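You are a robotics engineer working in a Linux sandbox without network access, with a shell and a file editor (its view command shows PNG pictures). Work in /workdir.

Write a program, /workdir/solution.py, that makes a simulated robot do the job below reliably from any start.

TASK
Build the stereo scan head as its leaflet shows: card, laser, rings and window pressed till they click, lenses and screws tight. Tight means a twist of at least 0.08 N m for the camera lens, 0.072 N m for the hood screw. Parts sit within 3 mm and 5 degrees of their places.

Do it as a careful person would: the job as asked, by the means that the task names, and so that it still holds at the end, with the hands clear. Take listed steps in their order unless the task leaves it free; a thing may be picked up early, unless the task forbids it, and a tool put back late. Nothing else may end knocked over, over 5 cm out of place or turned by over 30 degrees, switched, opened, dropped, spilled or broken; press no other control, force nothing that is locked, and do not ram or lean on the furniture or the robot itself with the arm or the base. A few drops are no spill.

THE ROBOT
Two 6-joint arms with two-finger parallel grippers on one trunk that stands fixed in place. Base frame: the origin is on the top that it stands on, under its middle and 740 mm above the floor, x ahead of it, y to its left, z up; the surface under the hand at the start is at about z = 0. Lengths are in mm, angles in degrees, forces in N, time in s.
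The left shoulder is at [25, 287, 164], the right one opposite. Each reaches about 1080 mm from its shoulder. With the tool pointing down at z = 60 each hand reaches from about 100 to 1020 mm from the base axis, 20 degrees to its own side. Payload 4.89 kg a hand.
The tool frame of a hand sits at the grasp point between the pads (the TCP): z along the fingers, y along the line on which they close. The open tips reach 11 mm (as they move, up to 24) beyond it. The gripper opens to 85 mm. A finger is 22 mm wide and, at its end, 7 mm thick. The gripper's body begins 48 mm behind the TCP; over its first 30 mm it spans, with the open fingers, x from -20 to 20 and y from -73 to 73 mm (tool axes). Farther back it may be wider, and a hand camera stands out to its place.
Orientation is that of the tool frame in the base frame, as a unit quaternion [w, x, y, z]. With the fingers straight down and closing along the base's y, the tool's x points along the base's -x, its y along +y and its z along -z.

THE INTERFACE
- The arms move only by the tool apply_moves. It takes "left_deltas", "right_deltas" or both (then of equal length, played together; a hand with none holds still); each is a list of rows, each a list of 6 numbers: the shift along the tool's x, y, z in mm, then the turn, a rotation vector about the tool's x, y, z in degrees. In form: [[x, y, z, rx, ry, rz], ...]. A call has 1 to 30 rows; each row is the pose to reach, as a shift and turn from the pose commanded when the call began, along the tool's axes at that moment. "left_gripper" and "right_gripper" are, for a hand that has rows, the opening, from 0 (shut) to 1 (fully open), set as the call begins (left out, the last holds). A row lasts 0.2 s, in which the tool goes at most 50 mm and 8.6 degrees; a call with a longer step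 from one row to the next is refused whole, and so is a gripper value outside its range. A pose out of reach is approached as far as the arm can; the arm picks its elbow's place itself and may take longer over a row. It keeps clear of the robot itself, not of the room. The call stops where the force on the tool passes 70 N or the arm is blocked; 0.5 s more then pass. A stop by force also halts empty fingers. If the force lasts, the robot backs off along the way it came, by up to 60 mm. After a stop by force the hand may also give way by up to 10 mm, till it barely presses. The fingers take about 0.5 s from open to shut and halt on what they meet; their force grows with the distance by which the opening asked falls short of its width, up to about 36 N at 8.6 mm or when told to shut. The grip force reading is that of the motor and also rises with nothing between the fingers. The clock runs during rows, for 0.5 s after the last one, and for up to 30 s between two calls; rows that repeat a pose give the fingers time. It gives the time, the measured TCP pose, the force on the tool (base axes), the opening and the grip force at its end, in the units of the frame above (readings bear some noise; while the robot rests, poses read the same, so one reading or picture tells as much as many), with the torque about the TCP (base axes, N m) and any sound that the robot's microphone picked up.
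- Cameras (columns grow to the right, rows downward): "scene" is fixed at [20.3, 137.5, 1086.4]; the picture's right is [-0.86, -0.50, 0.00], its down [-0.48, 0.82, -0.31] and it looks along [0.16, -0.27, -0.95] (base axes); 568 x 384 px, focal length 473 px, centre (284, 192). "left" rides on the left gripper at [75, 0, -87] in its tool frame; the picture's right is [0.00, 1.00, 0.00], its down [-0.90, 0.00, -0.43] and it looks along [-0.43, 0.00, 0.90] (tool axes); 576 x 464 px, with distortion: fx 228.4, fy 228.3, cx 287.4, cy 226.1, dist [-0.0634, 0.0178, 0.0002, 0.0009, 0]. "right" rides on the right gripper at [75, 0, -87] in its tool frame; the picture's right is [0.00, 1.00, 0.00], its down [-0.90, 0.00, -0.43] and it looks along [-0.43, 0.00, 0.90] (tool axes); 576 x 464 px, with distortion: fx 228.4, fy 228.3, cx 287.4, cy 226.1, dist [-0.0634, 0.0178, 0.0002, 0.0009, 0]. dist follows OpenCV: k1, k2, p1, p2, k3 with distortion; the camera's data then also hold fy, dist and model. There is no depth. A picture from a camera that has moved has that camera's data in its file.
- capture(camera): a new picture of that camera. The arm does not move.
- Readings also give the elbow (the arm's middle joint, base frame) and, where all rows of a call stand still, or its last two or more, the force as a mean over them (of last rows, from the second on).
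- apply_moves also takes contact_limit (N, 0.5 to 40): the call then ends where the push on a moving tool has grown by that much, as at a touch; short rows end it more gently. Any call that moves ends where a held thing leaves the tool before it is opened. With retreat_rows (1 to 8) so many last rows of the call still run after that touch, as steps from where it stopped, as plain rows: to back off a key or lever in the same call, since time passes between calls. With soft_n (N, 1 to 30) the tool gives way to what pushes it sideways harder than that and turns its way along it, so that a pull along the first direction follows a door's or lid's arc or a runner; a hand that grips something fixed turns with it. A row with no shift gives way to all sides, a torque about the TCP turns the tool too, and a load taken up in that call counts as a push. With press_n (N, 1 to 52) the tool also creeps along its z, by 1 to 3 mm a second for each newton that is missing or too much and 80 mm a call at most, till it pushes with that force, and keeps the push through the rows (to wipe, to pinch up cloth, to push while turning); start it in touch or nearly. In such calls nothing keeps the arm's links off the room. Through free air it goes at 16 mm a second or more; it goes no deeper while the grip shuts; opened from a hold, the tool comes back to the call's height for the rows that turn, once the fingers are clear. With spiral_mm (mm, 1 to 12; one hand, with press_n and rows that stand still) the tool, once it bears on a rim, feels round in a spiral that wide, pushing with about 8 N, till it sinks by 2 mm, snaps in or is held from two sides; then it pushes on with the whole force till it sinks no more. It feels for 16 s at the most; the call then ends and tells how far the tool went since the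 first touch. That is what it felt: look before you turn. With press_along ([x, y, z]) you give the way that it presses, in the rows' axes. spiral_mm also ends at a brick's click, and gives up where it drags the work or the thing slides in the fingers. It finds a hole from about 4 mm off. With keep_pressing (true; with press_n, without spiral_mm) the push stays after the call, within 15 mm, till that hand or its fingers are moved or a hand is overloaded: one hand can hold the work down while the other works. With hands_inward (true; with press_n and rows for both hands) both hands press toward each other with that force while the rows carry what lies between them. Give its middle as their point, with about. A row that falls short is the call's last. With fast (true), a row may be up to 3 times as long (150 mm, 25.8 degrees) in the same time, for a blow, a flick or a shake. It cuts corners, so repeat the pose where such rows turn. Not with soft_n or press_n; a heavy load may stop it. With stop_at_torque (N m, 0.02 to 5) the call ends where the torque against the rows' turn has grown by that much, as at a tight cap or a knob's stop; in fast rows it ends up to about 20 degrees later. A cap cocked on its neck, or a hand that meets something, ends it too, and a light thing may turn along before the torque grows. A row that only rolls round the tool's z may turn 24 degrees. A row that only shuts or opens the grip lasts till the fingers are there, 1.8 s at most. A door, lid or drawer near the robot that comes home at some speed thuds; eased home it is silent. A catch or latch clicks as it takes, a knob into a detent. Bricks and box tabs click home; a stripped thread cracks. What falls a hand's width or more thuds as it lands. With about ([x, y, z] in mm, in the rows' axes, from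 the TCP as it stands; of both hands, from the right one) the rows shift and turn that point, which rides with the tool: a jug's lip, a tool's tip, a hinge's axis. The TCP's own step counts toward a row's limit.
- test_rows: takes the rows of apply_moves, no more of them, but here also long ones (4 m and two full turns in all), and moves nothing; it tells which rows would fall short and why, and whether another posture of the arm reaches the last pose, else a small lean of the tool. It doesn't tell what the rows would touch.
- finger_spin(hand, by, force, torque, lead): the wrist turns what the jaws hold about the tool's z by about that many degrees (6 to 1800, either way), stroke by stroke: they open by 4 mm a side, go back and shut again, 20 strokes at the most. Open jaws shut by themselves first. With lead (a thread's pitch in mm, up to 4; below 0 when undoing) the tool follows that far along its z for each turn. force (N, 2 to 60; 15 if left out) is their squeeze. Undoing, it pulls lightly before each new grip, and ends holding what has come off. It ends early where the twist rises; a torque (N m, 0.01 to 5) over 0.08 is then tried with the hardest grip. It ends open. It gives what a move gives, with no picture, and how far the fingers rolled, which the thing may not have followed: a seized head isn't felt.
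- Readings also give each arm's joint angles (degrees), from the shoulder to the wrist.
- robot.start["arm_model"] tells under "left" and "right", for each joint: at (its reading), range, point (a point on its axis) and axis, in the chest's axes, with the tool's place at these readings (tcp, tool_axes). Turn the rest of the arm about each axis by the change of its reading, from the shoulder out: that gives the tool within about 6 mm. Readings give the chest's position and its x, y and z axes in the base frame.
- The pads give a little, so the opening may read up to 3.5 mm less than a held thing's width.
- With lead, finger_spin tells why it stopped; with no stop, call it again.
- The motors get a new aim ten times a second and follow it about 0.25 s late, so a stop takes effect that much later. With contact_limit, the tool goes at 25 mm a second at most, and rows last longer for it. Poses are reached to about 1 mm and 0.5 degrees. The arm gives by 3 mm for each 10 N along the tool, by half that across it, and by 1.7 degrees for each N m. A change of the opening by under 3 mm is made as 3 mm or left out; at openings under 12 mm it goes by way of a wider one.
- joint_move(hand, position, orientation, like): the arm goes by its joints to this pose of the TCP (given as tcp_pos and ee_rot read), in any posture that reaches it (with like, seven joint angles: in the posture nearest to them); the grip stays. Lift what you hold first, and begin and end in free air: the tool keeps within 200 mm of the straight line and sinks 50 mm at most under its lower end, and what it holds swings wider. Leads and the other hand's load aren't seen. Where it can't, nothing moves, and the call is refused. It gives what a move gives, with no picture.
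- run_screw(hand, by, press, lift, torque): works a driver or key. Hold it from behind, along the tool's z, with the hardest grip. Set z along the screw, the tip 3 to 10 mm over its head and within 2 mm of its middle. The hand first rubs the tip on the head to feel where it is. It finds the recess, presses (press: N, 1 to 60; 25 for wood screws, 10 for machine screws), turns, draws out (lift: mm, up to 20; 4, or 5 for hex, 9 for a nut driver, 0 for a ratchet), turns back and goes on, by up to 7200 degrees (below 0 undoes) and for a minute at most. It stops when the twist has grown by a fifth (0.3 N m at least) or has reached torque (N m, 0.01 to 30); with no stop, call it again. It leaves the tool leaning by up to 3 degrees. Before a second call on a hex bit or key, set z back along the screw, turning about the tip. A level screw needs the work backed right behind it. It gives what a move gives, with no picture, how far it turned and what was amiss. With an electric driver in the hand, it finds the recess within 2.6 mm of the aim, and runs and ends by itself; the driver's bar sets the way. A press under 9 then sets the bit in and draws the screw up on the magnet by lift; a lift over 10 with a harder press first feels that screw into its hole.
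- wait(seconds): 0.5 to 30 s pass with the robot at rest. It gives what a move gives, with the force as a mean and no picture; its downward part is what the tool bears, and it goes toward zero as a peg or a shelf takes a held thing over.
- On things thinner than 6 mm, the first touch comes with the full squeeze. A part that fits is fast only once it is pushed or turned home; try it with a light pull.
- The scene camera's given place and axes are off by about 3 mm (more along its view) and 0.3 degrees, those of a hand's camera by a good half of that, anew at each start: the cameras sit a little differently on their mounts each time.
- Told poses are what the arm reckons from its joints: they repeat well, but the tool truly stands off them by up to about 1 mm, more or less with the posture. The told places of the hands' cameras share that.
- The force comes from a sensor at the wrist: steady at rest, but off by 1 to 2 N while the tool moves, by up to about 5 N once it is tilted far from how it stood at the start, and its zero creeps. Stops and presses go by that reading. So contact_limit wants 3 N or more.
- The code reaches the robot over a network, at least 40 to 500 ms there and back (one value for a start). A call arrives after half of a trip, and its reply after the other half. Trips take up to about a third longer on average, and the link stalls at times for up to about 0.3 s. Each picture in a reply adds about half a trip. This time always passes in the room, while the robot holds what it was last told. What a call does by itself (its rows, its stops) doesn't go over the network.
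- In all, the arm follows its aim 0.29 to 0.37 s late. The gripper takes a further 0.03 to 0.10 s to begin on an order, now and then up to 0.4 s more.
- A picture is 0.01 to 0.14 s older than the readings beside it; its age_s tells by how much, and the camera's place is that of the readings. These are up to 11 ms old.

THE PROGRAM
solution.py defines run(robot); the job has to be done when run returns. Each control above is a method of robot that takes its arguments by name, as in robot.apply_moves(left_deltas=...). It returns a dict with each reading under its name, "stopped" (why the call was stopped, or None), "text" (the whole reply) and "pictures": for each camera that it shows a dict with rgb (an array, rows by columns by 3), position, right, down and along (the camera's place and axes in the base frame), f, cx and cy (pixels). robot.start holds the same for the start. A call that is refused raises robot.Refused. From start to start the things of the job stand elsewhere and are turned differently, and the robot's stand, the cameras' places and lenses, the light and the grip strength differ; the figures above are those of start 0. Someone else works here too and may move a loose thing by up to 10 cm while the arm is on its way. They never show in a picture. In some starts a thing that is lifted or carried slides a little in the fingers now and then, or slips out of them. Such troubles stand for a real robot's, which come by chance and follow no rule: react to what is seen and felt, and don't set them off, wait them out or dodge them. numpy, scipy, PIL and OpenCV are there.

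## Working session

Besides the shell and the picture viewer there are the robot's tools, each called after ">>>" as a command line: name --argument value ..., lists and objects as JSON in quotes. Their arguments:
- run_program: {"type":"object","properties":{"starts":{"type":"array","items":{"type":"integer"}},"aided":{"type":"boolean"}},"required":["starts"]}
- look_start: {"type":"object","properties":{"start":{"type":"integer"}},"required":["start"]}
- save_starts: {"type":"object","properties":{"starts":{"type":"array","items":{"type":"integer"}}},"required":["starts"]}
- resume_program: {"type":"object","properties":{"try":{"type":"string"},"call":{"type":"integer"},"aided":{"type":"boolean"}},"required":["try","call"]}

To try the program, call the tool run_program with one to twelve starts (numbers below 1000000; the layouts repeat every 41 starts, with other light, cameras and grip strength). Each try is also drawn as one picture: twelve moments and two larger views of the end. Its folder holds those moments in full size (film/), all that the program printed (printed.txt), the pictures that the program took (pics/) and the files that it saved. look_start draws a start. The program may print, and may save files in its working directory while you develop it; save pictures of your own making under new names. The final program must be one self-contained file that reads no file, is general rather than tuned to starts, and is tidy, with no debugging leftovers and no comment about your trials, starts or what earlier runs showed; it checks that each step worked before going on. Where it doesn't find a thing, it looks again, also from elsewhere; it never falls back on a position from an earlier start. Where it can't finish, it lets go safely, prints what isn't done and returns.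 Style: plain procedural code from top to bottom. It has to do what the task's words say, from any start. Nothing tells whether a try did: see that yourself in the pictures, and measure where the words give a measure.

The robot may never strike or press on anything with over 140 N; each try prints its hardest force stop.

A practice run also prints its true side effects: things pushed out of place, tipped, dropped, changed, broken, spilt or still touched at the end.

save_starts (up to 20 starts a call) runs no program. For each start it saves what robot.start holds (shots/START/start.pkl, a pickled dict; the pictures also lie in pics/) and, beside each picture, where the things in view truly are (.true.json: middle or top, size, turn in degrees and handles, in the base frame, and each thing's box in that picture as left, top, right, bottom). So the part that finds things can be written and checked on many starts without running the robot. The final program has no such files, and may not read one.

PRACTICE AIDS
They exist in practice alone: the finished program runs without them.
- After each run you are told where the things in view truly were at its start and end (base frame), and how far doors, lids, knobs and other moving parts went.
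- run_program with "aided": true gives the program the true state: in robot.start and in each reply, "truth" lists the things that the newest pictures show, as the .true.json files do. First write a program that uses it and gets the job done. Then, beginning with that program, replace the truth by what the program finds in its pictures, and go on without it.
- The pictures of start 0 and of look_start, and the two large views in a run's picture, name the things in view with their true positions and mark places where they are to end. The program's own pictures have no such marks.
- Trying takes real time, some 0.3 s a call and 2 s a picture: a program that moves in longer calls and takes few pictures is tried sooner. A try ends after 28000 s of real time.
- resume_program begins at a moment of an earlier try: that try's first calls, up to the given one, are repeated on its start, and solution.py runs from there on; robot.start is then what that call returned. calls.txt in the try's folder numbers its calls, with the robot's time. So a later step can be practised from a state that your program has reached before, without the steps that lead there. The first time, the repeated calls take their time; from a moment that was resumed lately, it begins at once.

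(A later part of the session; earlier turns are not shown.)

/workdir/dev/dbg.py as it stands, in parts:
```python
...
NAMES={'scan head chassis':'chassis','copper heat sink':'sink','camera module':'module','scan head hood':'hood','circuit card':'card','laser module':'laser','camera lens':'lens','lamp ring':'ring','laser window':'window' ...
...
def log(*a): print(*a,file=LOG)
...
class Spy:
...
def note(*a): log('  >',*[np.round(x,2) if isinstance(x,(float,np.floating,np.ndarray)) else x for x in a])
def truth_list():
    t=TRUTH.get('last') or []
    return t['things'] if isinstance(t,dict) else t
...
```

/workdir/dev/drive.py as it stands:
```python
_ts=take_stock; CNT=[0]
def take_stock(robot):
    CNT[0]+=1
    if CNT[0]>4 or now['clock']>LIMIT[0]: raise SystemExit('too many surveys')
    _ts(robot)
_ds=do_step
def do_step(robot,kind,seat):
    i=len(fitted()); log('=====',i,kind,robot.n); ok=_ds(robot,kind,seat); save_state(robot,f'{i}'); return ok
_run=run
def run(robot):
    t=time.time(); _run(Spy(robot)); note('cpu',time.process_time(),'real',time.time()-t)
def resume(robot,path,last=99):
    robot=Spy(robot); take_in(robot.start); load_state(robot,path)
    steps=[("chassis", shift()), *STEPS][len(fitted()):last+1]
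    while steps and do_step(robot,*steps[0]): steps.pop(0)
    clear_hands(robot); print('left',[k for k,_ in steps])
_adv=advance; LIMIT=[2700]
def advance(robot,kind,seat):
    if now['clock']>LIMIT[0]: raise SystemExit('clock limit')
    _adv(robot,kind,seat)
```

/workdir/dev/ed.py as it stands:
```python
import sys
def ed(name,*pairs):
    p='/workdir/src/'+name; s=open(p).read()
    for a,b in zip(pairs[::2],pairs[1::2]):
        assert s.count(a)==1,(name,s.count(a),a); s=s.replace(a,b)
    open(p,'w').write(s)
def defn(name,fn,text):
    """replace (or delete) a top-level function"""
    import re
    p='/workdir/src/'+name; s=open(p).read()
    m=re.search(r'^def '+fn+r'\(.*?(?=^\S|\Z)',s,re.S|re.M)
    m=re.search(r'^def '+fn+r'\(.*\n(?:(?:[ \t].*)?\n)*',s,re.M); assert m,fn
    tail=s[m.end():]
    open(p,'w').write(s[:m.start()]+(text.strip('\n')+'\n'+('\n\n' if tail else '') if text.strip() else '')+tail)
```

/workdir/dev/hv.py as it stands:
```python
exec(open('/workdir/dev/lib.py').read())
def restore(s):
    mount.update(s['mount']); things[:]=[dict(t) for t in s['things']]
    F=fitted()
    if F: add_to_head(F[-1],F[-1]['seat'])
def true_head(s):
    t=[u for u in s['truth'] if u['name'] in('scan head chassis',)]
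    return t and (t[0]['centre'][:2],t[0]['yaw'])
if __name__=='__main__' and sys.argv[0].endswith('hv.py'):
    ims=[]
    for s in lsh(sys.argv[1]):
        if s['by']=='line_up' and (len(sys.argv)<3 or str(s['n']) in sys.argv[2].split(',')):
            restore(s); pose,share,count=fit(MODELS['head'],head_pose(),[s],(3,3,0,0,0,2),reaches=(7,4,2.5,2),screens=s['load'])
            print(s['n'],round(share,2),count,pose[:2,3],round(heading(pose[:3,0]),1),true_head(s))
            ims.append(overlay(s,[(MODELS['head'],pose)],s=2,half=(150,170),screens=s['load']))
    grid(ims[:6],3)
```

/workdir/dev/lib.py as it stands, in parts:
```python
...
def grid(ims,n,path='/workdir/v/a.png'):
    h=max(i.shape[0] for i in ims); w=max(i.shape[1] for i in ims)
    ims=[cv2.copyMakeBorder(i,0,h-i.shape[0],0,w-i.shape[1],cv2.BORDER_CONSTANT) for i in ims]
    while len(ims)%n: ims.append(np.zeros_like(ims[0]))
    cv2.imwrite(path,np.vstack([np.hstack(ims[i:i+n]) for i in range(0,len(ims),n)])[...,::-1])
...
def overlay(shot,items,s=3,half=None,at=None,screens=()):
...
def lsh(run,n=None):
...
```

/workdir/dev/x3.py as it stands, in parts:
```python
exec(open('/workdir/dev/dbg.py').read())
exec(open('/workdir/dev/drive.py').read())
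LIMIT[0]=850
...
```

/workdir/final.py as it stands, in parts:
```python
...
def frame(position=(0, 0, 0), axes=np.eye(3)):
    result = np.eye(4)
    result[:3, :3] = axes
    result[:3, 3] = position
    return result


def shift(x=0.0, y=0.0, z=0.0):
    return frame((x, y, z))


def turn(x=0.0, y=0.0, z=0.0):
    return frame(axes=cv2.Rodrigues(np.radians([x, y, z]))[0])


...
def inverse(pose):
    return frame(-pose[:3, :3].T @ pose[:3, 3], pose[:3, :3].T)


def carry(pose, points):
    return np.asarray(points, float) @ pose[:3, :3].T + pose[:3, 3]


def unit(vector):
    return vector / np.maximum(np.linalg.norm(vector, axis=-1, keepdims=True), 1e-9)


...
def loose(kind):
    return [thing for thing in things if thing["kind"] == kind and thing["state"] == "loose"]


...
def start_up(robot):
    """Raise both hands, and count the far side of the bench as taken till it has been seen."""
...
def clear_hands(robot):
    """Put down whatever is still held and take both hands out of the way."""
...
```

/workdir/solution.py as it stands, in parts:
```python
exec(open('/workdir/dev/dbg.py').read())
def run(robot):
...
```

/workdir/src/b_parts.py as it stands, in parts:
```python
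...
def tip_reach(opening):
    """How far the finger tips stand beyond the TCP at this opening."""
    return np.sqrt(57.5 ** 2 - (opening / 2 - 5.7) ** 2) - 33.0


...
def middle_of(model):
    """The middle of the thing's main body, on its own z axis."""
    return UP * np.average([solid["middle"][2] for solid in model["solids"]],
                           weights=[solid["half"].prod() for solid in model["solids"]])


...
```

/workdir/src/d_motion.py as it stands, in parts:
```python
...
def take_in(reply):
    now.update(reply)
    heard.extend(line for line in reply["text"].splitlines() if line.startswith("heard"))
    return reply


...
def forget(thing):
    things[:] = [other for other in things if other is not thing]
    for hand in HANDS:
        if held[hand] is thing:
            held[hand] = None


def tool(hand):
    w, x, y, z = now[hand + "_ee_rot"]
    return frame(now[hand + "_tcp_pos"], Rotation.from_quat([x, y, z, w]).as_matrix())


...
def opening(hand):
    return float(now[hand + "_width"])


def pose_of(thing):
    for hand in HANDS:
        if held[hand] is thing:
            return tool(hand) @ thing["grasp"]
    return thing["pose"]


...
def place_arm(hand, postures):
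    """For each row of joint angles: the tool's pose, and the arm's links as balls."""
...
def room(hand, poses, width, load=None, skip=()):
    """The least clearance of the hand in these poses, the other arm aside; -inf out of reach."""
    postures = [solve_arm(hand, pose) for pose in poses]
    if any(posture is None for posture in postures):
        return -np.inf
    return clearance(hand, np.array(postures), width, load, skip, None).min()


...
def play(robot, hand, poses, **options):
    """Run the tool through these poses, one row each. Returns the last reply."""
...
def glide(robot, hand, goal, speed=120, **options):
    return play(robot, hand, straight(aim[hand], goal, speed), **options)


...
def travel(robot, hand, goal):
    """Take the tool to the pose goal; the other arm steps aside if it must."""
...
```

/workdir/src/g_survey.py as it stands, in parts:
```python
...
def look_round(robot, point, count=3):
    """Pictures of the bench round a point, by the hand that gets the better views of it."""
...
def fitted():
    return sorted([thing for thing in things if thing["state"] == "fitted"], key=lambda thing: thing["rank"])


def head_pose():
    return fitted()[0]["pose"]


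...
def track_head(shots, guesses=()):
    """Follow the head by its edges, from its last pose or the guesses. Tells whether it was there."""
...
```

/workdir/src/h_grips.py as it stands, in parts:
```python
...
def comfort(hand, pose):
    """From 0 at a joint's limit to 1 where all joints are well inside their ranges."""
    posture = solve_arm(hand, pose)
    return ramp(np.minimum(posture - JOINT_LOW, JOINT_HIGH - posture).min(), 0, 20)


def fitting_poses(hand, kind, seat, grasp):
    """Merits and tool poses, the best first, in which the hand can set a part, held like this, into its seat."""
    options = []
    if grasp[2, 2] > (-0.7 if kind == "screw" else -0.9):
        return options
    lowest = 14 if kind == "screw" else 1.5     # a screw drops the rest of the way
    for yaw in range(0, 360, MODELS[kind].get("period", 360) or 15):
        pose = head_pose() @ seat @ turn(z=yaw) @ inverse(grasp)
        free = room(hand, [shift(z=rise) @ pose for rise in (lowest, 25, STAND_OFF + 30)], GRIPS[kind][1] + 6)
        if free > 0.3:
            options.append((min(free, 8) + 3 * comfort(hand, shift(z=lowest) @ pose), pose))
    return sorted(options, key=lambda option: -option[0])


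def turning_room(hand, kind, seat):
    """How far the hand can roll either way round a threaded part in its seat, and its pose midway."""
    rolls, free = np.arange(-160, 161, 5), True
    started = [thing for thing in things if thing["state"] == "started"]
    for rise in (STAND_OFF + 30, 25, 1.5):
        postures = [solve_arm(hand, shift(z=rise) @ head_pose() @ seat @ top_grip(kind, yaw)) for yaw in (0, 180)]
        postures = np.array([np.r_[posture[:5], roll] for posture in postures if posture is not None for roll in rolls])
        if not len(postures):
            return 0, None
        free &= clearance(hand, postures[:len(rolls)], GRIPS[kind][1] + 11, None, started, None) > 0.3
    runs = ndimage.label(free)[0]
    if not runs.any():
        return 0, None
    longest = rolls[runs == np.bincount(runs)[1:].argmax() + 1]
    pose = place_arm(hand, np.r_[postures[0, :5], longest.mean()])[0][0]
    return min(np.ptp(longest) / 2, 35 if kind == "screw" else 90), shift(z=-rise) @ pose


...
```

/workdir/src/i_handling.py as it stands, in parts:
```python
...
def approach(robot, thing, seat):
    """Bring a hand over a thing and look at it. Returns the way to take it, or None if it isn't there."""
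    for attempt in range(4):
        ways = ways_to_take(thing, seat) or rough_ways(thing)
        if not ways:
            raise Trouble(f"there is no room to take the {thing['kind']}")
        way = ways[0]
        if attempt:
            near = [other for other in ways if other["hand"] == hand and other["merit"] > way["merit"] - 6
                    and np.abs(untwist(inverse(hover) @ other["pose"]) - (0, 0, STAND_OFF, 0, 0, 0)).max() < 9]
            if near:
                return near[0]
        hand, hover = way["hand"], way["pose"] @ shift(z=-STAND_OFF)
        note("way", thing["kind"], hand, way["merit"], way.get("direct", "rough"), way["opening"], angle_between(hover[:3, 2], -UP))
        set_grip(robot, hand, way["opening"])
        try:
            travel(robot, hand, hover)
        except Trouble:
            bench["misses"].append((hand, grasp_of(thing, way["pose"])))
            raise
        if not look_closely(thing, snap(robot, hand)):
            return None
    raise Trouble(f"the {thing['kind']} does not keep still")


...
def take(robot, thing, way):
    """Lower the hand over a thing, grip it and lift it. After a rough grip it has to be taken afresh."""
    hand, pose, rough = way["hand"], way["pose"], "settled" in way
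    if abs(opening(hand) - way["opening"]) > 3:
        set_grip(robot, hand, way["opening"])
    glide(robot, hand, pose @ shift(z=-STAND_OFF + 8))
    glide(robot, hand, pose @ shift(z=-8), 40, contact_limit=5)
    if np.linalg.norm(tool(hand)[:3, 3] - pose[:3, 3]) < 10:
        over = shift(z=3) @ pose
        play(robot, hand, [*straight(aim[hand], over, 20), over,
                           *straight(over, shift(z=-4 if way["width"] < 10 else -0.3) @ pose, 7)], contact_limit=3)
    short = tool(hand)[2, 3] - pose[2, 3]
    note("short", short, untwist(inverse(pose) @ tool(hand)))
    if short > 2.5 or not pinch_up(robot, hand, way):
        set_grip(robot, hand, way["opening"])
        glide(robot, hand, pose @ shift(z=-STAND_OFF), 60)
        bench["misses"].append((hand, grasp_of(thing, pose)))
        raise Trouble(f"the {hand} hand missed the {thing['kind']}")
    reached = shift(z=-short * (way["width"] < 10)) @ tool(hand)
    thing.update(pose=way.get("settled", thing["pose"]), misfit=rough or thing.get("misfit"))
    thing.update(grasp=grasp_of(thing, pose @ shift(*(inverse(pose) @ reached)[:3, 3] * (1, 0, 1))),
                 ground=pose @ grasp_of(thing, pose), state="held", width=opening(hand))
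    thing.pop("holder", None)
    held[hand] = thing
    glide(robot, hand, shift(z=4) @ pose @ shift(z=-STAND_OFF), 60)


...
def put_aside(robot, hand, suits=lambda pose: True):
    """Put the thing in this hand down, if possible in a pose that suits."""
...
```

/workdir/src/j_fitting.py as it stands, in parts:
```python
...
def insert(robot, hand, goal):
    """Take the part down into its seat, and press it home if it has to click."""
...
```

```bash
cd /workdir && for s in 1 2 5; do echo "--- $s"; dev/lg 034_start$s 210 | grep -B11 -A1 "slipped" | grep -vE "contact_limit': 5|close|snap"; done; for r in runs/034*; do dev/sm $(basename $r) | grep -E "way screw|short|rose|slipped|missed" | awk '/way screw/{w=$4" "$6" lean "$8} /short/{s=$3} /rose/{if(w!="")print w,"short",s,"rose",$3} /TROUBLE/{print "    ",$0}'; done
```

```text
--- 1
#151 278.1 {'left': 15} l:[331.4, 5.2, 121.0] F[-0.6, -0.7, -0.3] w4.0  
#152 282.2 {'right': 17} r:[400.2, -32.4, 168.3] F[-0.9, 0.1, -0.9] w22.9  
#153 283.2 {'right': 2} r:[382.1, -24.0, 147.6] F[-0.6, 0.1, -1.2] w22.9  
  > handover [-0.72  0.6  -0.93 -0.2  -0.29  0.17]
#155 285.9 {'right': 1, 'right_gripper': 0.0} r:[368.9, -16.5, 132.0] F[-2.0, -2.6, -2.0] w8.8  
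#156 287.2 {'left': 1, 'left_gripper': 0.18823529411764706} l:[331.4, 5.5, 120.5] F[-0.7, -0.4, -0.3] w16.0  
#157 288.9 {'left': 5} l:[304.3, 20.7, 159.6] F[0.0, -0.2, -0.4] w16.0  
#158 293.7 {'left': 20} l:[437.2, 483.3, 465.7] F[1.2, -0.3, -0.4] w16.0  
#159 295.0 {'right': 19} r:[302.7, -17.3, 136.9] F[-0.2, -0.4, -0.7] w0.0 stopped in row 4 (right hand): the held thing left the tool; the commanded pose is now the measured one 
#160 297.0 wait {'seconds': 1.5} l:[437.2, 483.1, 465.8] F[1.0, -0.4, -0.2] w16.0 r:[302.8, -17.5, 136.9] F[0.0, -0.2, -0.9] w0.0  
  > TROUBLE the screw slipped out of the right hand
#161 298.6 {'right': 1, 'right_gripper': 0.10588235294117647} r:[302.8, -17.5, 136.9] F[-0.1, -0.2, -0.9] w10.1  
--- 2
#130 256.9 {'right': 8, 'contact_limit': 3} r:[117.0, -112.6, 24.2] F[-0.3, 0.2, 0.8] w19.9 stopped in row 7 (right hand) TOUCH
  > short -0.18 [-0.53  0.72  0.18  0.02 -0.11 -0.05]
#131 258.1 {'right': 1, 'right_gripper': 0.0} r:[117.0, -112.1, 25.6] F[-0.8, 0.3, 4.8] w4.0  
  > rose 1.4
#132 259.8 {'right': 1, 'right_gripper': 0.12941176470588237} r:[117.1, -112.1, 25.6] F[-0.4, -0.3, 0.2] w10.8  
#133 260.9 {'right': 1} r:[117.3, -112.0, 24.2] F[-0.6, -0.3, 2.2] w10.8  
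#134 262.1 {'right': 1, 'right_gripper': 0.0} r:[117.3, -111.9, 24.4] F[-0.8, -0.5, 4.5] w4.0  
  > rose 0.2
#135 263.3 {'right': 5} r:[116.6, -112.0, 53.3] F[-0.5, -0.3, -0.3] w0.0 stopped in row 3 (right hand): the held thing left the tool; the commanded pose is now the measured one 
#136 265.5 wait {'seconds': 1.5} l:[436.0, 483.4, 467.0] F[0.0, 0.3, -0.2] w15.6 r:[116.6, -112.0, 53.3] F[-0.4, -0.3, -0.2] w0.0  
  > TROUBLE the screw slipped out of the right hand
#137 267.1 {'right': 1, 'right_gripper': 0.10588235294117647} r:[116.6, -112.0, 53.3] F[-0.4, -0.3, -0.3] w10.1  
--- 5
#127 304.4 {'left': 27} l:[225.8, -49.2, 169.2] F[-0.2, 0.1, 0.2] w10.0  
#129 309.7 {'left': 19} l:[270.4, -75.1, 170.1] F[-0.6, 0.2, 0.2] w10.0  
#131 315.1 {'left': 19} l:[270.9, -23.3, 170.1] F[0.2, 0.1, 0.3] w10.0  
  > head 0.93 1 1680 [0.15 0.1  0.   0.   0.   0.03]
#133 324.3 {'left': 30} l:[218.9, 381.2, 726.6] F[0.5, 0.2, -0.3] w10.0  
#134 327.9 {'left': 13} l:[16.4, 577.8, 727.2] F[0.2, 0.2, 0.0] w10.0  
#135 330.6 {'right': 30} r:[500.9, -310.0, 366.3] F[-0.3, -0.2, -1.1] w0.0 heard: thud | stopped in row 10 (right hand): the held thing left the tool; the commanded pose is now the measured one 
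#136 333.0 wait {'seconds': 1.5} l:[17.1, 577.5, 727.5] F[0.2, 0.0, 0.0] w10.0 r:[500.9, -309.8, 366.3] F[-0.1, -0.4, -1.0] w0.0  
  > TROUBLE the screw slipped out of the right hand
#137 335.2 {'right': 1, 'right_gripper': 0.10588235294117647} r:[500.9, -309.8, 366.2] F[-0.5, -0.6, -0.8] w10.0  
right True lean 45.0 short -0.59 rose 0.3
left False lean 0.0 short -0.38 rose 0.0
      > TROUBLE the screw slipped out of the right hand
left False lean 0.0 short -0.28 rose 0.5
left False lean 0.0 short -0.28 rose the
left False lean 0.0 short 0.42 rose 0.0
      > TROUBLE the left hand missed the screw
left False lean 0.0 short -0.28 rose -0.1
left False lean 0.0 short -0.68 rose 0.1
right True lean 0.0 short -4.49 rose 0.1
left False lean 0.0 short -0.68 rose 0.3
left False lean 40.0 short -0.45 rose 0.0
left False lean 0.0 short -0.68 rose 0.0
left False lean 0.0 short -0.68 rose the
left True lean 45.0 short -0.49 rose 0.3
right False lean 0.0 short -0.18 rose 1.4
right False lean 0.0 short -0.18 rose 0.2
      > TROUBLE the screw slipped out of the right hand
right False lean 0.0 short -0.18 rose 0.0
right False lean 0.0 short -0.18 rose the
right False lean 0.0 short -0.18 rose 0.2
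      > TROUBLE the screw slipped out of the right hand
left False lean 40.0 short -0.15 rose 0.0
left True lean 45.0 short -0.29 rose 0.2
right True lean 45.0 short -0.29 rose 0.2
      > TROUBLE the screw slipped out of the right hand
right False lean 0.0 short -0.28 rose 2.9
right False lean 0.0 short -0.28 rose 0.1
right False lean 0.0 short -0.08 rose 2.6
right False lean 0.0 short -0.08 rose 0.0
right False lean 0.0 short -0.08 rose the
right False lean 40.0 short 0.05 rose -0.1
left False lean 0.0 short -0.18 rose 0.0
left False lean 20.0 short -0.17 rose -0.1
left False lean 20.0 short -0.17 rose the
left True lean 45.0 short 0.11 rose 0.3
right False lean 0.0 short -0.38 rose 0.0
right False lean 0.0 short -0.38 rose the
right True lean 45.0 short -0.39 rose 0.2
      > TROUBLE the left hand missed the screw
left False lean 0.0 short 0.52 rose -0.1
      > TROUBLE the screw slipped out of the left hand
right False lean 0.0 short -0.28 rose 0.2
right False lean 0.0 short -0.28 rose the
```

```bash
cd /workdir && cat > dev/t.py <<'EOF'
exec(open('/workdir/dev/hv.py').read().split("if __name__")[0])
ims=[]
for run in sorted(glob.glob('/workdir/runs/034*')+glob.glob('/workdir/runs/031*')):
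    run=os.path.basename(run)
    for s in lsh(run):
        if s['by'] in('line_up','fit_part','tighten') and 'things' in s:
            restore(s)
            if not any(t['kind']=='hood' for t in fitted()): continue
            pose,share,count=fit(MODELS['head'],head_pose(),[s],(3,3,0,0,0,2),reaches=(7,4,2.5,2),screens=s['load'])
            c=carry(inverse(s['tool']),head_pose()[:3,3]+(0,0,49))
            if share<0.75 or count<200:
                print(run,s['n'],s['by'],len(fitted()),round(share,2),count,c.round())
                ims.append(overlay(s,[(MODELS['head'],pose)],s=1,half=(288,170),at=carry(s['tool'],(60,0,50)),screens=s['load']))
grid(ims[:9],3)
EOF
python3 dev/t.py
```

```text
031_start11 796 line_up 8 0.75 210 [-104.    4.   75.]
031_start11 989 line_up 8 0.75 198 [-104.    3.   74.]
031_start11 1059 line_up 8 0.73 187 [-104.    3.   73.]
031_start11 1131 line_up 8 0.73 195 [-104.    3.   73.]
031_start11 1263 line_up 8 0.74 192 [-104.    1.   73.]
031_start11 1337 line_up 8 0.73 190 [-104.    0.   74.]
031_start11 1415 line_up 8 0.71 184 [-103.   -0.   74.]
031_start11 1551 line_up 8 0.73 183 [-104.    0.   73.]
031_start11 1629 line_up 8 0.74 178 [-104.   -0.   73.]
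031_start11 1707 line_up 8 0.72 184 [-104.   -1.   73.]
031_start11 1782 tighten 9 0.62 125 [-104.   -1.   78.]
031_start11 1844 tighten 10 0.38 529 [ 25. -63. 103.]
031_start14 518 line_up 8 0.72 118 [-104.   -1.   74.]
031_start14 616 line_up 8 0.68 117 [-105.   -0.   75.]
031_start14 625 line_up 8 0.83 193 [-104.    3.   75.]
031_start14 760 tighten 9 0.8 133 [-104.   -0.   78.]
031_start14 860 tighten 10 0.17 414 [ 65. -21. 103.]
031_start14 925 tighten 11 0.57 174 [-66.  14. 103.]
031_start2 250 fit_part 7 0.74 356 [ 8.  0. 76.]
031_start2 271 line_up 7 0.62 592 [ -0. 103.  74.]
031_start2 357 line_up 7 0.59 589 [ -0. 105.  74.]
031_start2 366 line_up 7 0.69 151 [-104.    3.   74.]
031_start2 497 line_up 7 0.73 168 [-105.   -0.   74.]
031_start2 622 line_up 7 0.73 150 [-104.    3.   73.]
031_start2 686 line_up 7 0.73 164 [-104.    3.   74.]
031_start2 754 line_up 7 0.74 164 [-104.    2.   74.]
031_start2 820 tighten 8 0.74 130 [-104.    2.   78.]
031_start2 986 line_up 9 0.72 572 [ 47. -49.  89.]
031_start2 1020 tighten 10 0.67 505 [ 47. -50. 103.]
031_start2 1043 line_up 10 0.68 198 [-59.  34.  86.]
031_start2 1052 line_up 10 0.64 375 [-35.  58.  89.]
031_start2 1081 tighten 11 0.46 439 [-35.  58. 103.]
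031_start2 1115 line_up 12 0.66 175 [-68.  -0.  80.]
031_start2 1126 fit_part 13 0.67 525 [-68.  -0.  81.]
031_start3 302 line_up 7 0.65 151 [-104.    4.   74.]
031_start3 385 tighten 8 0.69 128 [-104.    4.   77.]
031_start6 261 line_up 7 0.7 129 [-90.  52.  74.]
031_start6 275 line_up 7 0.71 156 [-104.   -2.   74.]
031_start6 407 tighten 8 0.69 125 [-104.   -2.   79.]
031_start6 446 line_up 8 0.71 577 [  1. 105.  74.]
031_start6 455 line_up 8 0.65 166 [-104.   -3.   74.]
031_start6 587 line_up 8 0.63 156 [-104.   -4.   75.]
031_start6 722 line_up 8 0.74 178 [-103.    0.   74.]
031_start6 802 line_up 8 0.69 170 [-103.    0.   74.]
031_start6 875 line_up 8 0.69 188 [-104.    3.   73.]
031_start6 1003 line_up 8 0.73 177 [-104.    2.   73.]
031_start6 1070 line_up 8 0.73 180 [-104.    1.   74.]
031_start6 1141 line_up 8 0.75 188 [-104.    2.   74.]
031_start6 1266 line_up 8 0.73 185 [-104.    3.   74.]
031_start6 1329 line_up 8 0.75 178 [-104.    0.   73.]
031_start6 1395 line_up 8 0.74 179 [-103.    1.   74.]
031_start6 1516 line_up 8 0.75 175 [-104.   -0.   73.]
031_start6 1584 line_up 8 0.68 164 [-104.   -2.   74.]
031_start6 1653 line_up 8 0.69 163 [-104.   -1.   74.]
031_start6 1774 line_up 8 0.75 172 [-104.   -1.   74.]
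031_start6 1844 line_up 8 0.69 157 [-104.   -3.   73.]
031_start6 1907 line_up 8 0.69 165 [-104.   -2.   74.]
031_start7 283 line_up 7 0.74 135 [-91. -51.  73.]
031_start7 363 line_up 7 0.64 164 [-103.    3.   74.]
031_start7 452 tighten 8 0.66 131 [-104.    4.   79.]
031_start7 487 line_up 8 0.64 130 [-99. -28.  73.]
031_start7 498 line_up 8 0.72 197 [-104.   -2.   74.]
031_start7 582 tighten 9 0.58 129 [-104.   -3.   78.]
031_start7 610 line_up 9 0.71 511 [-26. -62.  89.]
031_start7 619 line_up 9 0.74 503 [-28. -62.  90.]
031_start7 653 tighten 10 0.39 530 [-26. -62. 103.]
031_start7 710 tighten 11 0.83 175 [-67.  12. 103.]
031_start9 266 line_up 7 0.61 115 [-104.    0.   75.]
034_start1 134 line_up 2 0.63 577 [  25. -104.   63.]
034_start1 199 line_up 3 0.81 149 [-104.    5.   74.]
034_start1 295 tighten 4 0.81 129 [-104.   -0.   78.]
034_start14 160 line_up 3 0.65 118 [-104.   -0.   74.]
034_start14 214 line_up 3 0.78 197 [-104.    3.   74.]
034_start15 139 line_up 2 0.57 114 [-105.    0.   75.]
034_start15 193 line_up 3 0.61 169 [-104.   -1.   74.]
034_start15 290 tighten 4 0.68 128 [-103.   -4.   79.]
034_start2 171 line_up 3 0.63 117 [-104.   -1.   75.]
034_start2 182 line_up 3 0.72 201 [-104.    1.   74.]
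034_start2 279 tighten 4 0.68 128 [-104.    2.   78.]
034_start5 121 line_up 2 0.53 416 [-53. -26. 125.]
034_start5 168 line_up 2 0.47 115 [-104.   -0.   74.]
034_start6 143 line_up 2 0.71 441 [ 90. -51.  74.]
034_start6 172 line_up 3 0.63 115 [-104.   -1.   74.]
034_start7 173 line_up 3 0.63 172 [-104.    2.   74.]
034_start7 272 tighten 4 0.71 131 [-104.    2.   78.]
```

View /workdir/v/a.png

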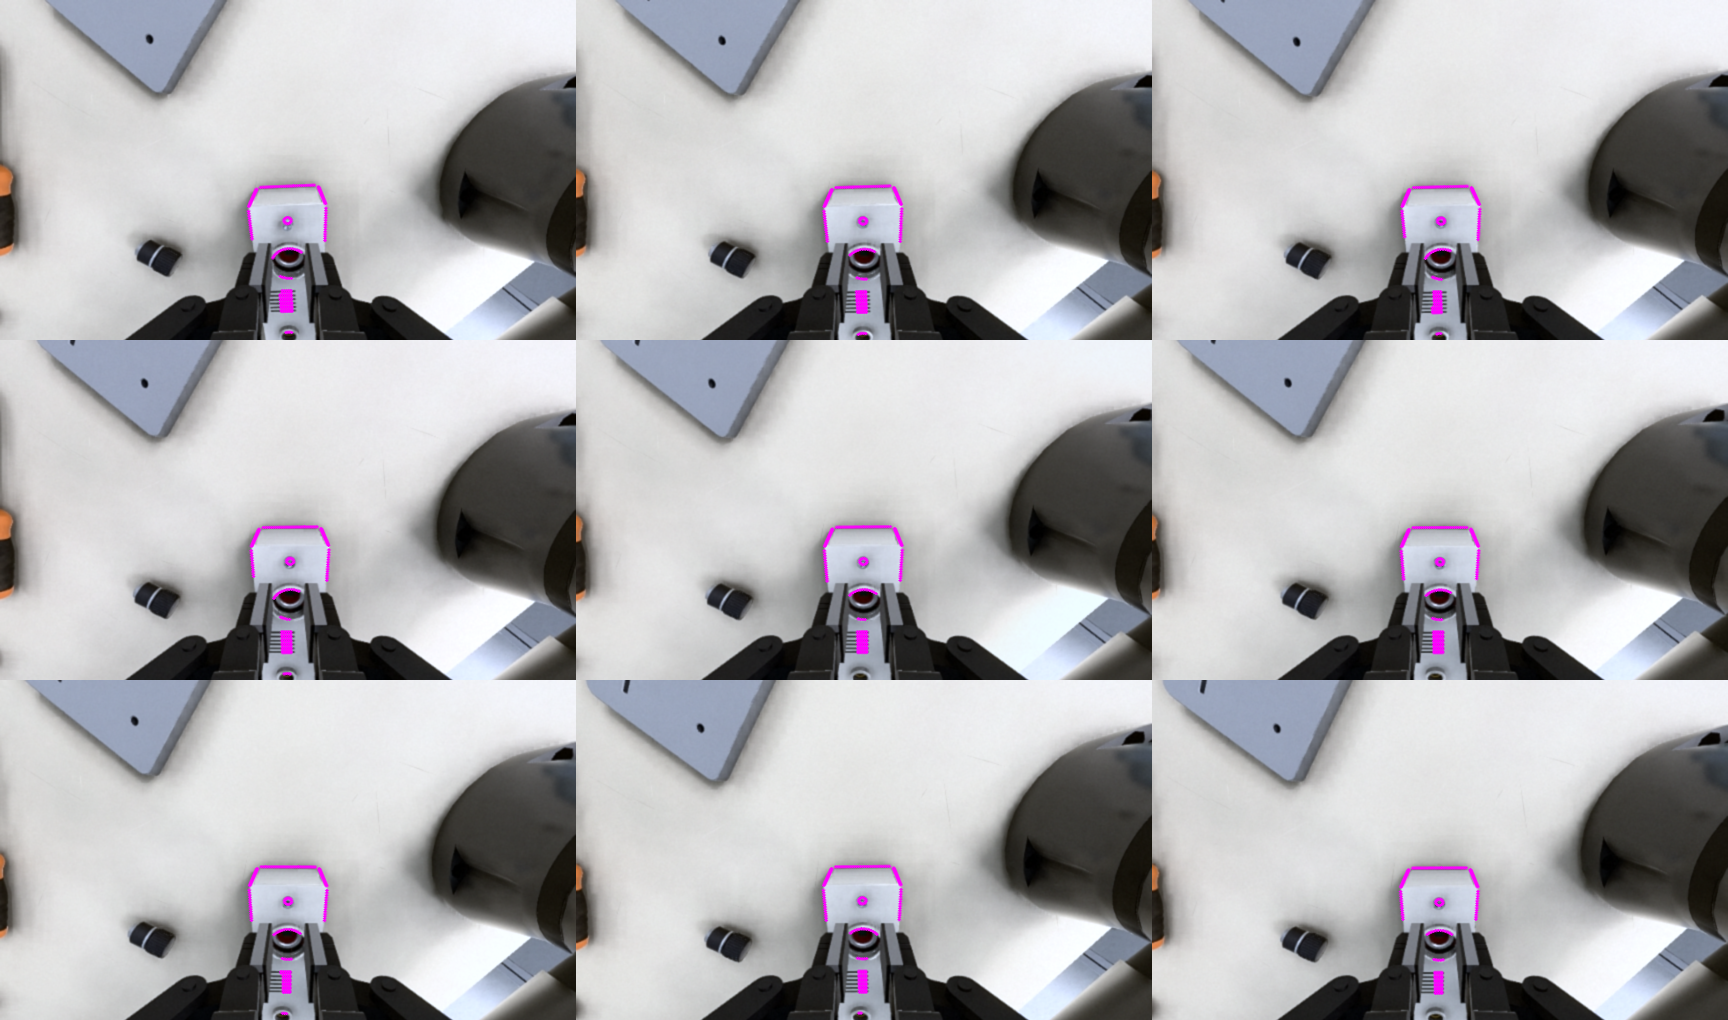

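```bash
cd /workdir && python3 - <<'EOF'
import sys; sys.path.insert(0,'dev')
from ed import *
ed('h_grips.py','''def fitting_poses(hand, kind, seat, grasp):''','''def overview(pose):
    """From -1 to 1: how much of the head the camera of a tool in this pose has before it."""
    return np.clip((head_pose()[:2, 3] - pose[:2, 3]) @ pose[:2, 0] / 60, -1, 1)


def fitting_poses(hand, kind, seat, grasp):''',
'''min(free, 8) + 3 * comfort(hand, shift(z=lowest) @ pose), pose))''','''min(free, 8) + 3 * comfort(hand, shift(z=lowest) @ pose) + 2 * overview(pose), pose))''',
'''    runs = ndimage.label(free)[0]
    if not runs.any():
        return 0, None
    longest = rolls[runs == np.bincount(runs)[1:].argmax() + 1]
    pose = place_arm(hand, np.r_[postures[0, :5], longest.mean()])[0][0]
    return min(np.ptp(longest) / 2, 35 if kind == "screw" else 90), shift(z=-rise) @ pose
''','''    halves = np.minimum(5 * ndimage.distance_transform_edt(np.r_[0, free, 0])[1:-1] - 5, 35 if kind == "screw" else 90)
    poses = shift(z=-rise) @ place_arm(hand, postures[:len(rolls)])[0]
    return max(zip(halves, poses), key=lambda option: option[0] + 3 * overview(option[1]))
''')
ed('i_handling.py','''    hand, pose, rough = way["hand"], way["pose"], "settled" in way
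''','''    hand, pose, rough = way["hand"], way["pose"], "settled" in way
    flat = (pose @ shift(z=tip_reach(way["width"])))[2, 3] < 10 and way["width"] < 10     # the tips feel for the bench
''','''shift(z=-4 if way["width"] < 10 else -0.3)''','''shift(z=-4 if flat else -0.3)''','''shift(z=-short * (way["width"] < 10))''','''shift(z=-short * flat)''')
EOF
dev/sm 034_start15 'touch|probe' 170 | sed -n '/===== 2/,/===== 3/p'; grep -h "> ribs" runs/*/log.txt | head -30 | tr '\n' ' '; python3 -c "
import json; t=json.load(open('shots/3/pics/000_scene.true.json'))['things']; print([x for x in t if 'sink' in x['name'] or 'ring' in x['name']][:2])"
for r in 030_start4 031_start0; do dev/lg $r 200 | grep -B8 -A8 "card slipped" | cut -c1-190; done
```

```text
===== 2 screw 105
 > way screw left 48.23 True 25 45.0
 > close screw [0.53 0.42 0.77 0.73 0.73 0.52 0.52 0.42 0.12 0.06] 0.92 [-0.2 0.72 -1.87 2.57 0. -0.28]
 > way screw left 33.56 False 20 0.0
 > close screw [0.78 0.65 0.68 0.64 0.36 0.36] 0.93 [ 0.07 -0.67 0.63 -2.59 0. 0.28]
 > way screw left 48.9 True 25 45.0
 > close screw [0.7 0.43 0.8 0.44] 0.88 [-0.11 0.09 -1. 1.13 -0. -0.12]
 > way screw left 33.57 False 20 0.0
 > close screw [0.78 0.67 0.69 0.66 0.36] 0.94 [ 0.18 0.09 1.65 0.82 0. -0.09]
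 > TROUBLE the screw does not keep still
 > way screw left 33.93 False 20 0.0
 > close screw [0.79 0.67 0.79 0.67 0.36 0.35] 0.92 [-0.06 0.07 -0.56 -0.64 0. 0.07]
 > short -0.68 [-0.41 -0.17 0.68 0.09 0.13 -0.1 ]
 > rose 0.3
 > handover [ 0.16 1.05 -0.59 -0.38 0.03 0.04]
 TRUE held screw [-1. -0.5 -0. ] tilt 1 believed 0.1
 > head 0.63 7 128 [ 1.8 -0.18 0. 0. 0. 0.07]
 > fitted screw 0.0
 > MODE over
===== 3 screw 145
  > ribs 0.13 0.02   > ribs 0.0 0.18   > ribs 0.02 0.13   > ribs 0.0 0.16   > ribs 0.03 0.08   > ribs 0.18 0.0   > ribs 0.09 0.02   > ribs 0.09 0.02   > ribs 0.2 0.0   > ribs 0.03 0.09   > ribs 0.2 0.0   > ribs 0.01 0.1   > ribs 0.14 0.01   > ribs 0.02 0.09   > ribs 0.21 0.0   > ribs 0.03 0.1   > ribs 0.02 0.07   > ribs 0.08 0.02   > ribs 0.01 0.07   > ribs 0.19 0.0   > ribs 0.01 0.1   > ribs 0.14 0.01   > ribs 0.08 0.02   > ribs 0.02 0.06 [{'name': 'copper heat sink', 'centre': [331.0, -368.0, 17.0], 'size': [25.0, 25.0, 34.0], 'yaw': -27.0, 'tilt': 0, 'foot_top_z': [0.0, 34.0], 'box': [395, 184, 408, 199]}, {'name': 'lamp ring', 'centre': [407.0, 267.0, 6.0], 'size': [52.0, 52.0, 12.0], 'yaw': 101.0, 'tilt': 0, 'foot_top_z': [0.0, 12.0]}]
#86 158.3 {'left': 4, 'contact_limit': 3} l:[381.4, -309.7, 44.9] F[0.2, 0.5, 0.5] w21.8 head pan, tilt: [-4.8, 66.7] 
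  > short -0.53
#87 159.6 {'left': 1, 'left_gripper': 0.0} l:[381.4, -309.7, 44.9] F[-0.1, 0.7, 0.5] w5.5  | head pan, tilt: [-4.8, 66.7] 
#88 161.5 {'left': 5} l:[381.1, -309.5, 95.5] F[-0.1, 0.3, -0.4] w5.5 head pan, tilt: [-4.8, 66.7] 
#89 snap left by take
  TRUE held card off in tool axes [-0.6 -2.   0.3] tilt 0 believed 0.1
  > grasp card [0.57 0.45 0.4  0.41 0.47 0.46 0.53] 57 [ 0.13  0.16 -0.04 -0.04  0.27  0.45]
#90 163.8 {'left': 9} l:[346.4, -186.4, 106.9] F[-0.2, 0.7, -0.5] w0.0 head pan, tilt: [-4.8, 66.7] | stopped in row 5 (left hand): the held thing left the tool; the commanded pose is now th
  > TROUBLE the card slipped out of the left hand
#91 165.3 {'left': 1, 'left_gripper': 0.10588235294117647} l:[346.4, -186.3, 106.9] F[0.1, 0.1, -0.2] w10.0  | head pan, tilt: [-4.8, 66.7] 
#92 169.5 {'left': 16} l:[318.0, -186.4, 170.1] F[0.3, -0.3, 0.1] w10.0 head pan, tilt: [-4.8, 66.7] 
#93 snap left by look_round
#94 174.6 {'left': 19} l:[362.9, -212.4, 169.7] F[-0.6, 0.2, -0.2] w10.0 head pan, tilt: [-4.8, 66.7] 
#95 snap left by look_round
#96 179.7 {'left': 19} l:[363.8, -160.8, 169.4] F[0.0, -0.6, 0.4] w10.0 head pan, tilt: [-4.8, 66.7] 
#97 snap left by look_round
  > head 0.92 1 1373 [-1.17 -0.21  0.    0.    0.    0.03]
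#85 156.9 {'left': 1} l:[380.3, -276.4, 87.5] F[-0.1, 0.9, 0.6] w21.5  
#86 159.1 {'left': 5, 'contact_limit': 5} l:[380.4, -276.4, 50.4] F[-0.3, 0.4, 0.6] w21.5  
#87 160.7 {'left': 4, 'contact_limit': 3} l:[380.9, -276.4, 45.0] F[-0.2, 1.1, 0.3] w21.5  
  > short -0.43
#88 161.8 {'left': 1, 'left_gripper': 0.0} l:[380.8, -276.4, 45.1] F[-0.2, 1.0, 0.5] w5.5  
#89 163.6 {'left': 5} l:[380.3, -276.2, 95.7] F[0.3, 0.3, -0.6] w5.5  
#90 165.4 {'left': 14} l:[360.9, -228.5, 137.5] F[-0.4, 0.7, -0.3] w0.0 stopped in row 6 (left hand): the held thing left the tool; the commanded pose is now the measured one 
#91 167.6 wait {'seconds': 1.5} l:[360.8, -228.4, 137.6] F[-0.3, 0.7, -0.4] w0.0 r:[437.4, -483.1, 466.3] F[0.3, -0.7, -0.3] w8.8  
  > TROUBLE the card slipped out of the left hand
#92 168.9 {'left': 1, 'left_gripper': 0.10588235294117647} l:[360.8, -228.4, 137.5] F[-0.3, 0.6, -0.3] w10.0  
#93 173.4 {'left': 18} l:[332.5, -227.7, 170.1] F[-0.4, 0.9, 0.1] w10.0  
#94 snap left by look_round
#95 179.1 {'left': 23} l:[384.7, -237.1, 175.4] F[-0.5, 0.8, -0.1] w10.0  
#96 180.5 {'left': 3} l:[390.8, -238.2, 170.2] F[-0.1, 1.2, 0.0] w10.0  
#97 snap left by look_round
#98 183.8 {'left': 11} l:[385.5, -208.3, 170.5] F[-0.7, 0.3, -0.5] w10.0  
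#99 snap left by look_round
```

```bash
cd /workdir && python3 - <<'EOF'
import sys; sys.path.insert(0,'dev')
from ed import *
ed('i_handling.py','''other["merit"] > way["merit"] - 6
''','''other["merit"] > way["merit"] - 6 * attempt ** 3
''')
EOF
cat > dev/x5.py <<'EOF'
exec(open('/workdir/dev/dbg.py').read())
exec(open('/workdir/dev/drive.py').read())
def drop(robot,kind,seat,rng,over):
    L=loose(kind)
    if not L: return
    thing=L[0]; log('=====',0,kind,robot.n)
    try:
        way=approach(robot,thing,None)
        if way is None: forget(thing); return
        take(robot,thing,way); hand=way['hand']
        a=tool(hand)[:3,3]; b=(head_pose()@seat)[:3,3]
        share=rng.uniform(0.75,1.05) if over else rng.uniform(0.1,0.5)
        for k in range(40):
            p=a+share*(b-a); p[2]=rng.uniform(105,150)+k
            ang=rng.uniform(0,2*np.pi); tilt=rng.choice([0,rng.uniform(20,60)]) if k<20 else 0
            if kind in('ring','window') and k<25: tilt=rng.uniform(50,100)
            G=frame(p,(turn(tilt*np.cos(ang),tilt*np.sin(ang),0)@tool(hand))[:3,:3]); d=unit((b-a)*(1,1,0))
            if room(hand,[G,shift(*-30*d)@G,shift(*30*d)@G],40,thing)>15: break
        else: put_aside(robot,hand); return
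        travel(robot,hand,shift(*-30*d)@G)
        point=carry(pose_of(thing),middle_of(MODELS[kind]))+30*d; w=opening(hand); held[hand]=None; forget(thing)
        play(robot,hand,[shift(*(s*d))@G for s in(-15,0,15,30)],**{hand+'_gripper':min((w+16)/85,1)})
        take_in(robot.wait(seconds=2)); glide(robot,hand,shift(z=40)@aim[hand])
        n0=robot.n; shots=look_round(robot,point*(1,1,0)); track_head(shots)
        tr=[u for u in truth_list() if NAMES.get(u['name'])==kind]
        u=min(tr,key=lambda u:np.linalg.norm(np.array(u['centre'])[:2]-point[:2])) if tr else None
        DROPS.append(dict(kind=kind,point=point,ns=[s['n'] for s in shots],truth=u,tilt=tilt)); pickle.dump(DROPS,open('drops.pkl','wb'))
        note('DROP',kind,point,round(tilt),u and (u['centre'],u['tilt'],u['foot_top_z']))
    except (Trouble,robot.Refused) as e:
        note('TROUBLE',e)
        if any(held.values()): clear_hands(robot)
DROPS=[]
def run(robot):
    robot=Spy(robot); start_up(robot); seed=int(os.getcwd().split('start')[-1]); rng=np.random.default_rng(seed)
    do_step(robot,'chassis',shift()); seats=dict(STEPS)
    if seed%2:
        do_step(robot,*STEPS[5])
        for kind,over in (('card',0),('sink',0),('module',0),('screw',1),('ring',0),('window',0),('lens',1),('ring',1),('screw',1)): 
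            if now['clock']<640: drop(robot,kind,seats[kind],rng,over)
    else:
        for kind,over in (('card',seed%4==0),('sink',1),('window',0),('ring',0),('laser',1),('module',1),('module',1),('ring',0),('hood',0)):
            if now['clock']<640: drop(robot,kind,seats[kind],rng,over)
EOF
cp dev/x5.py solution.py
```

```text
(no output)
```

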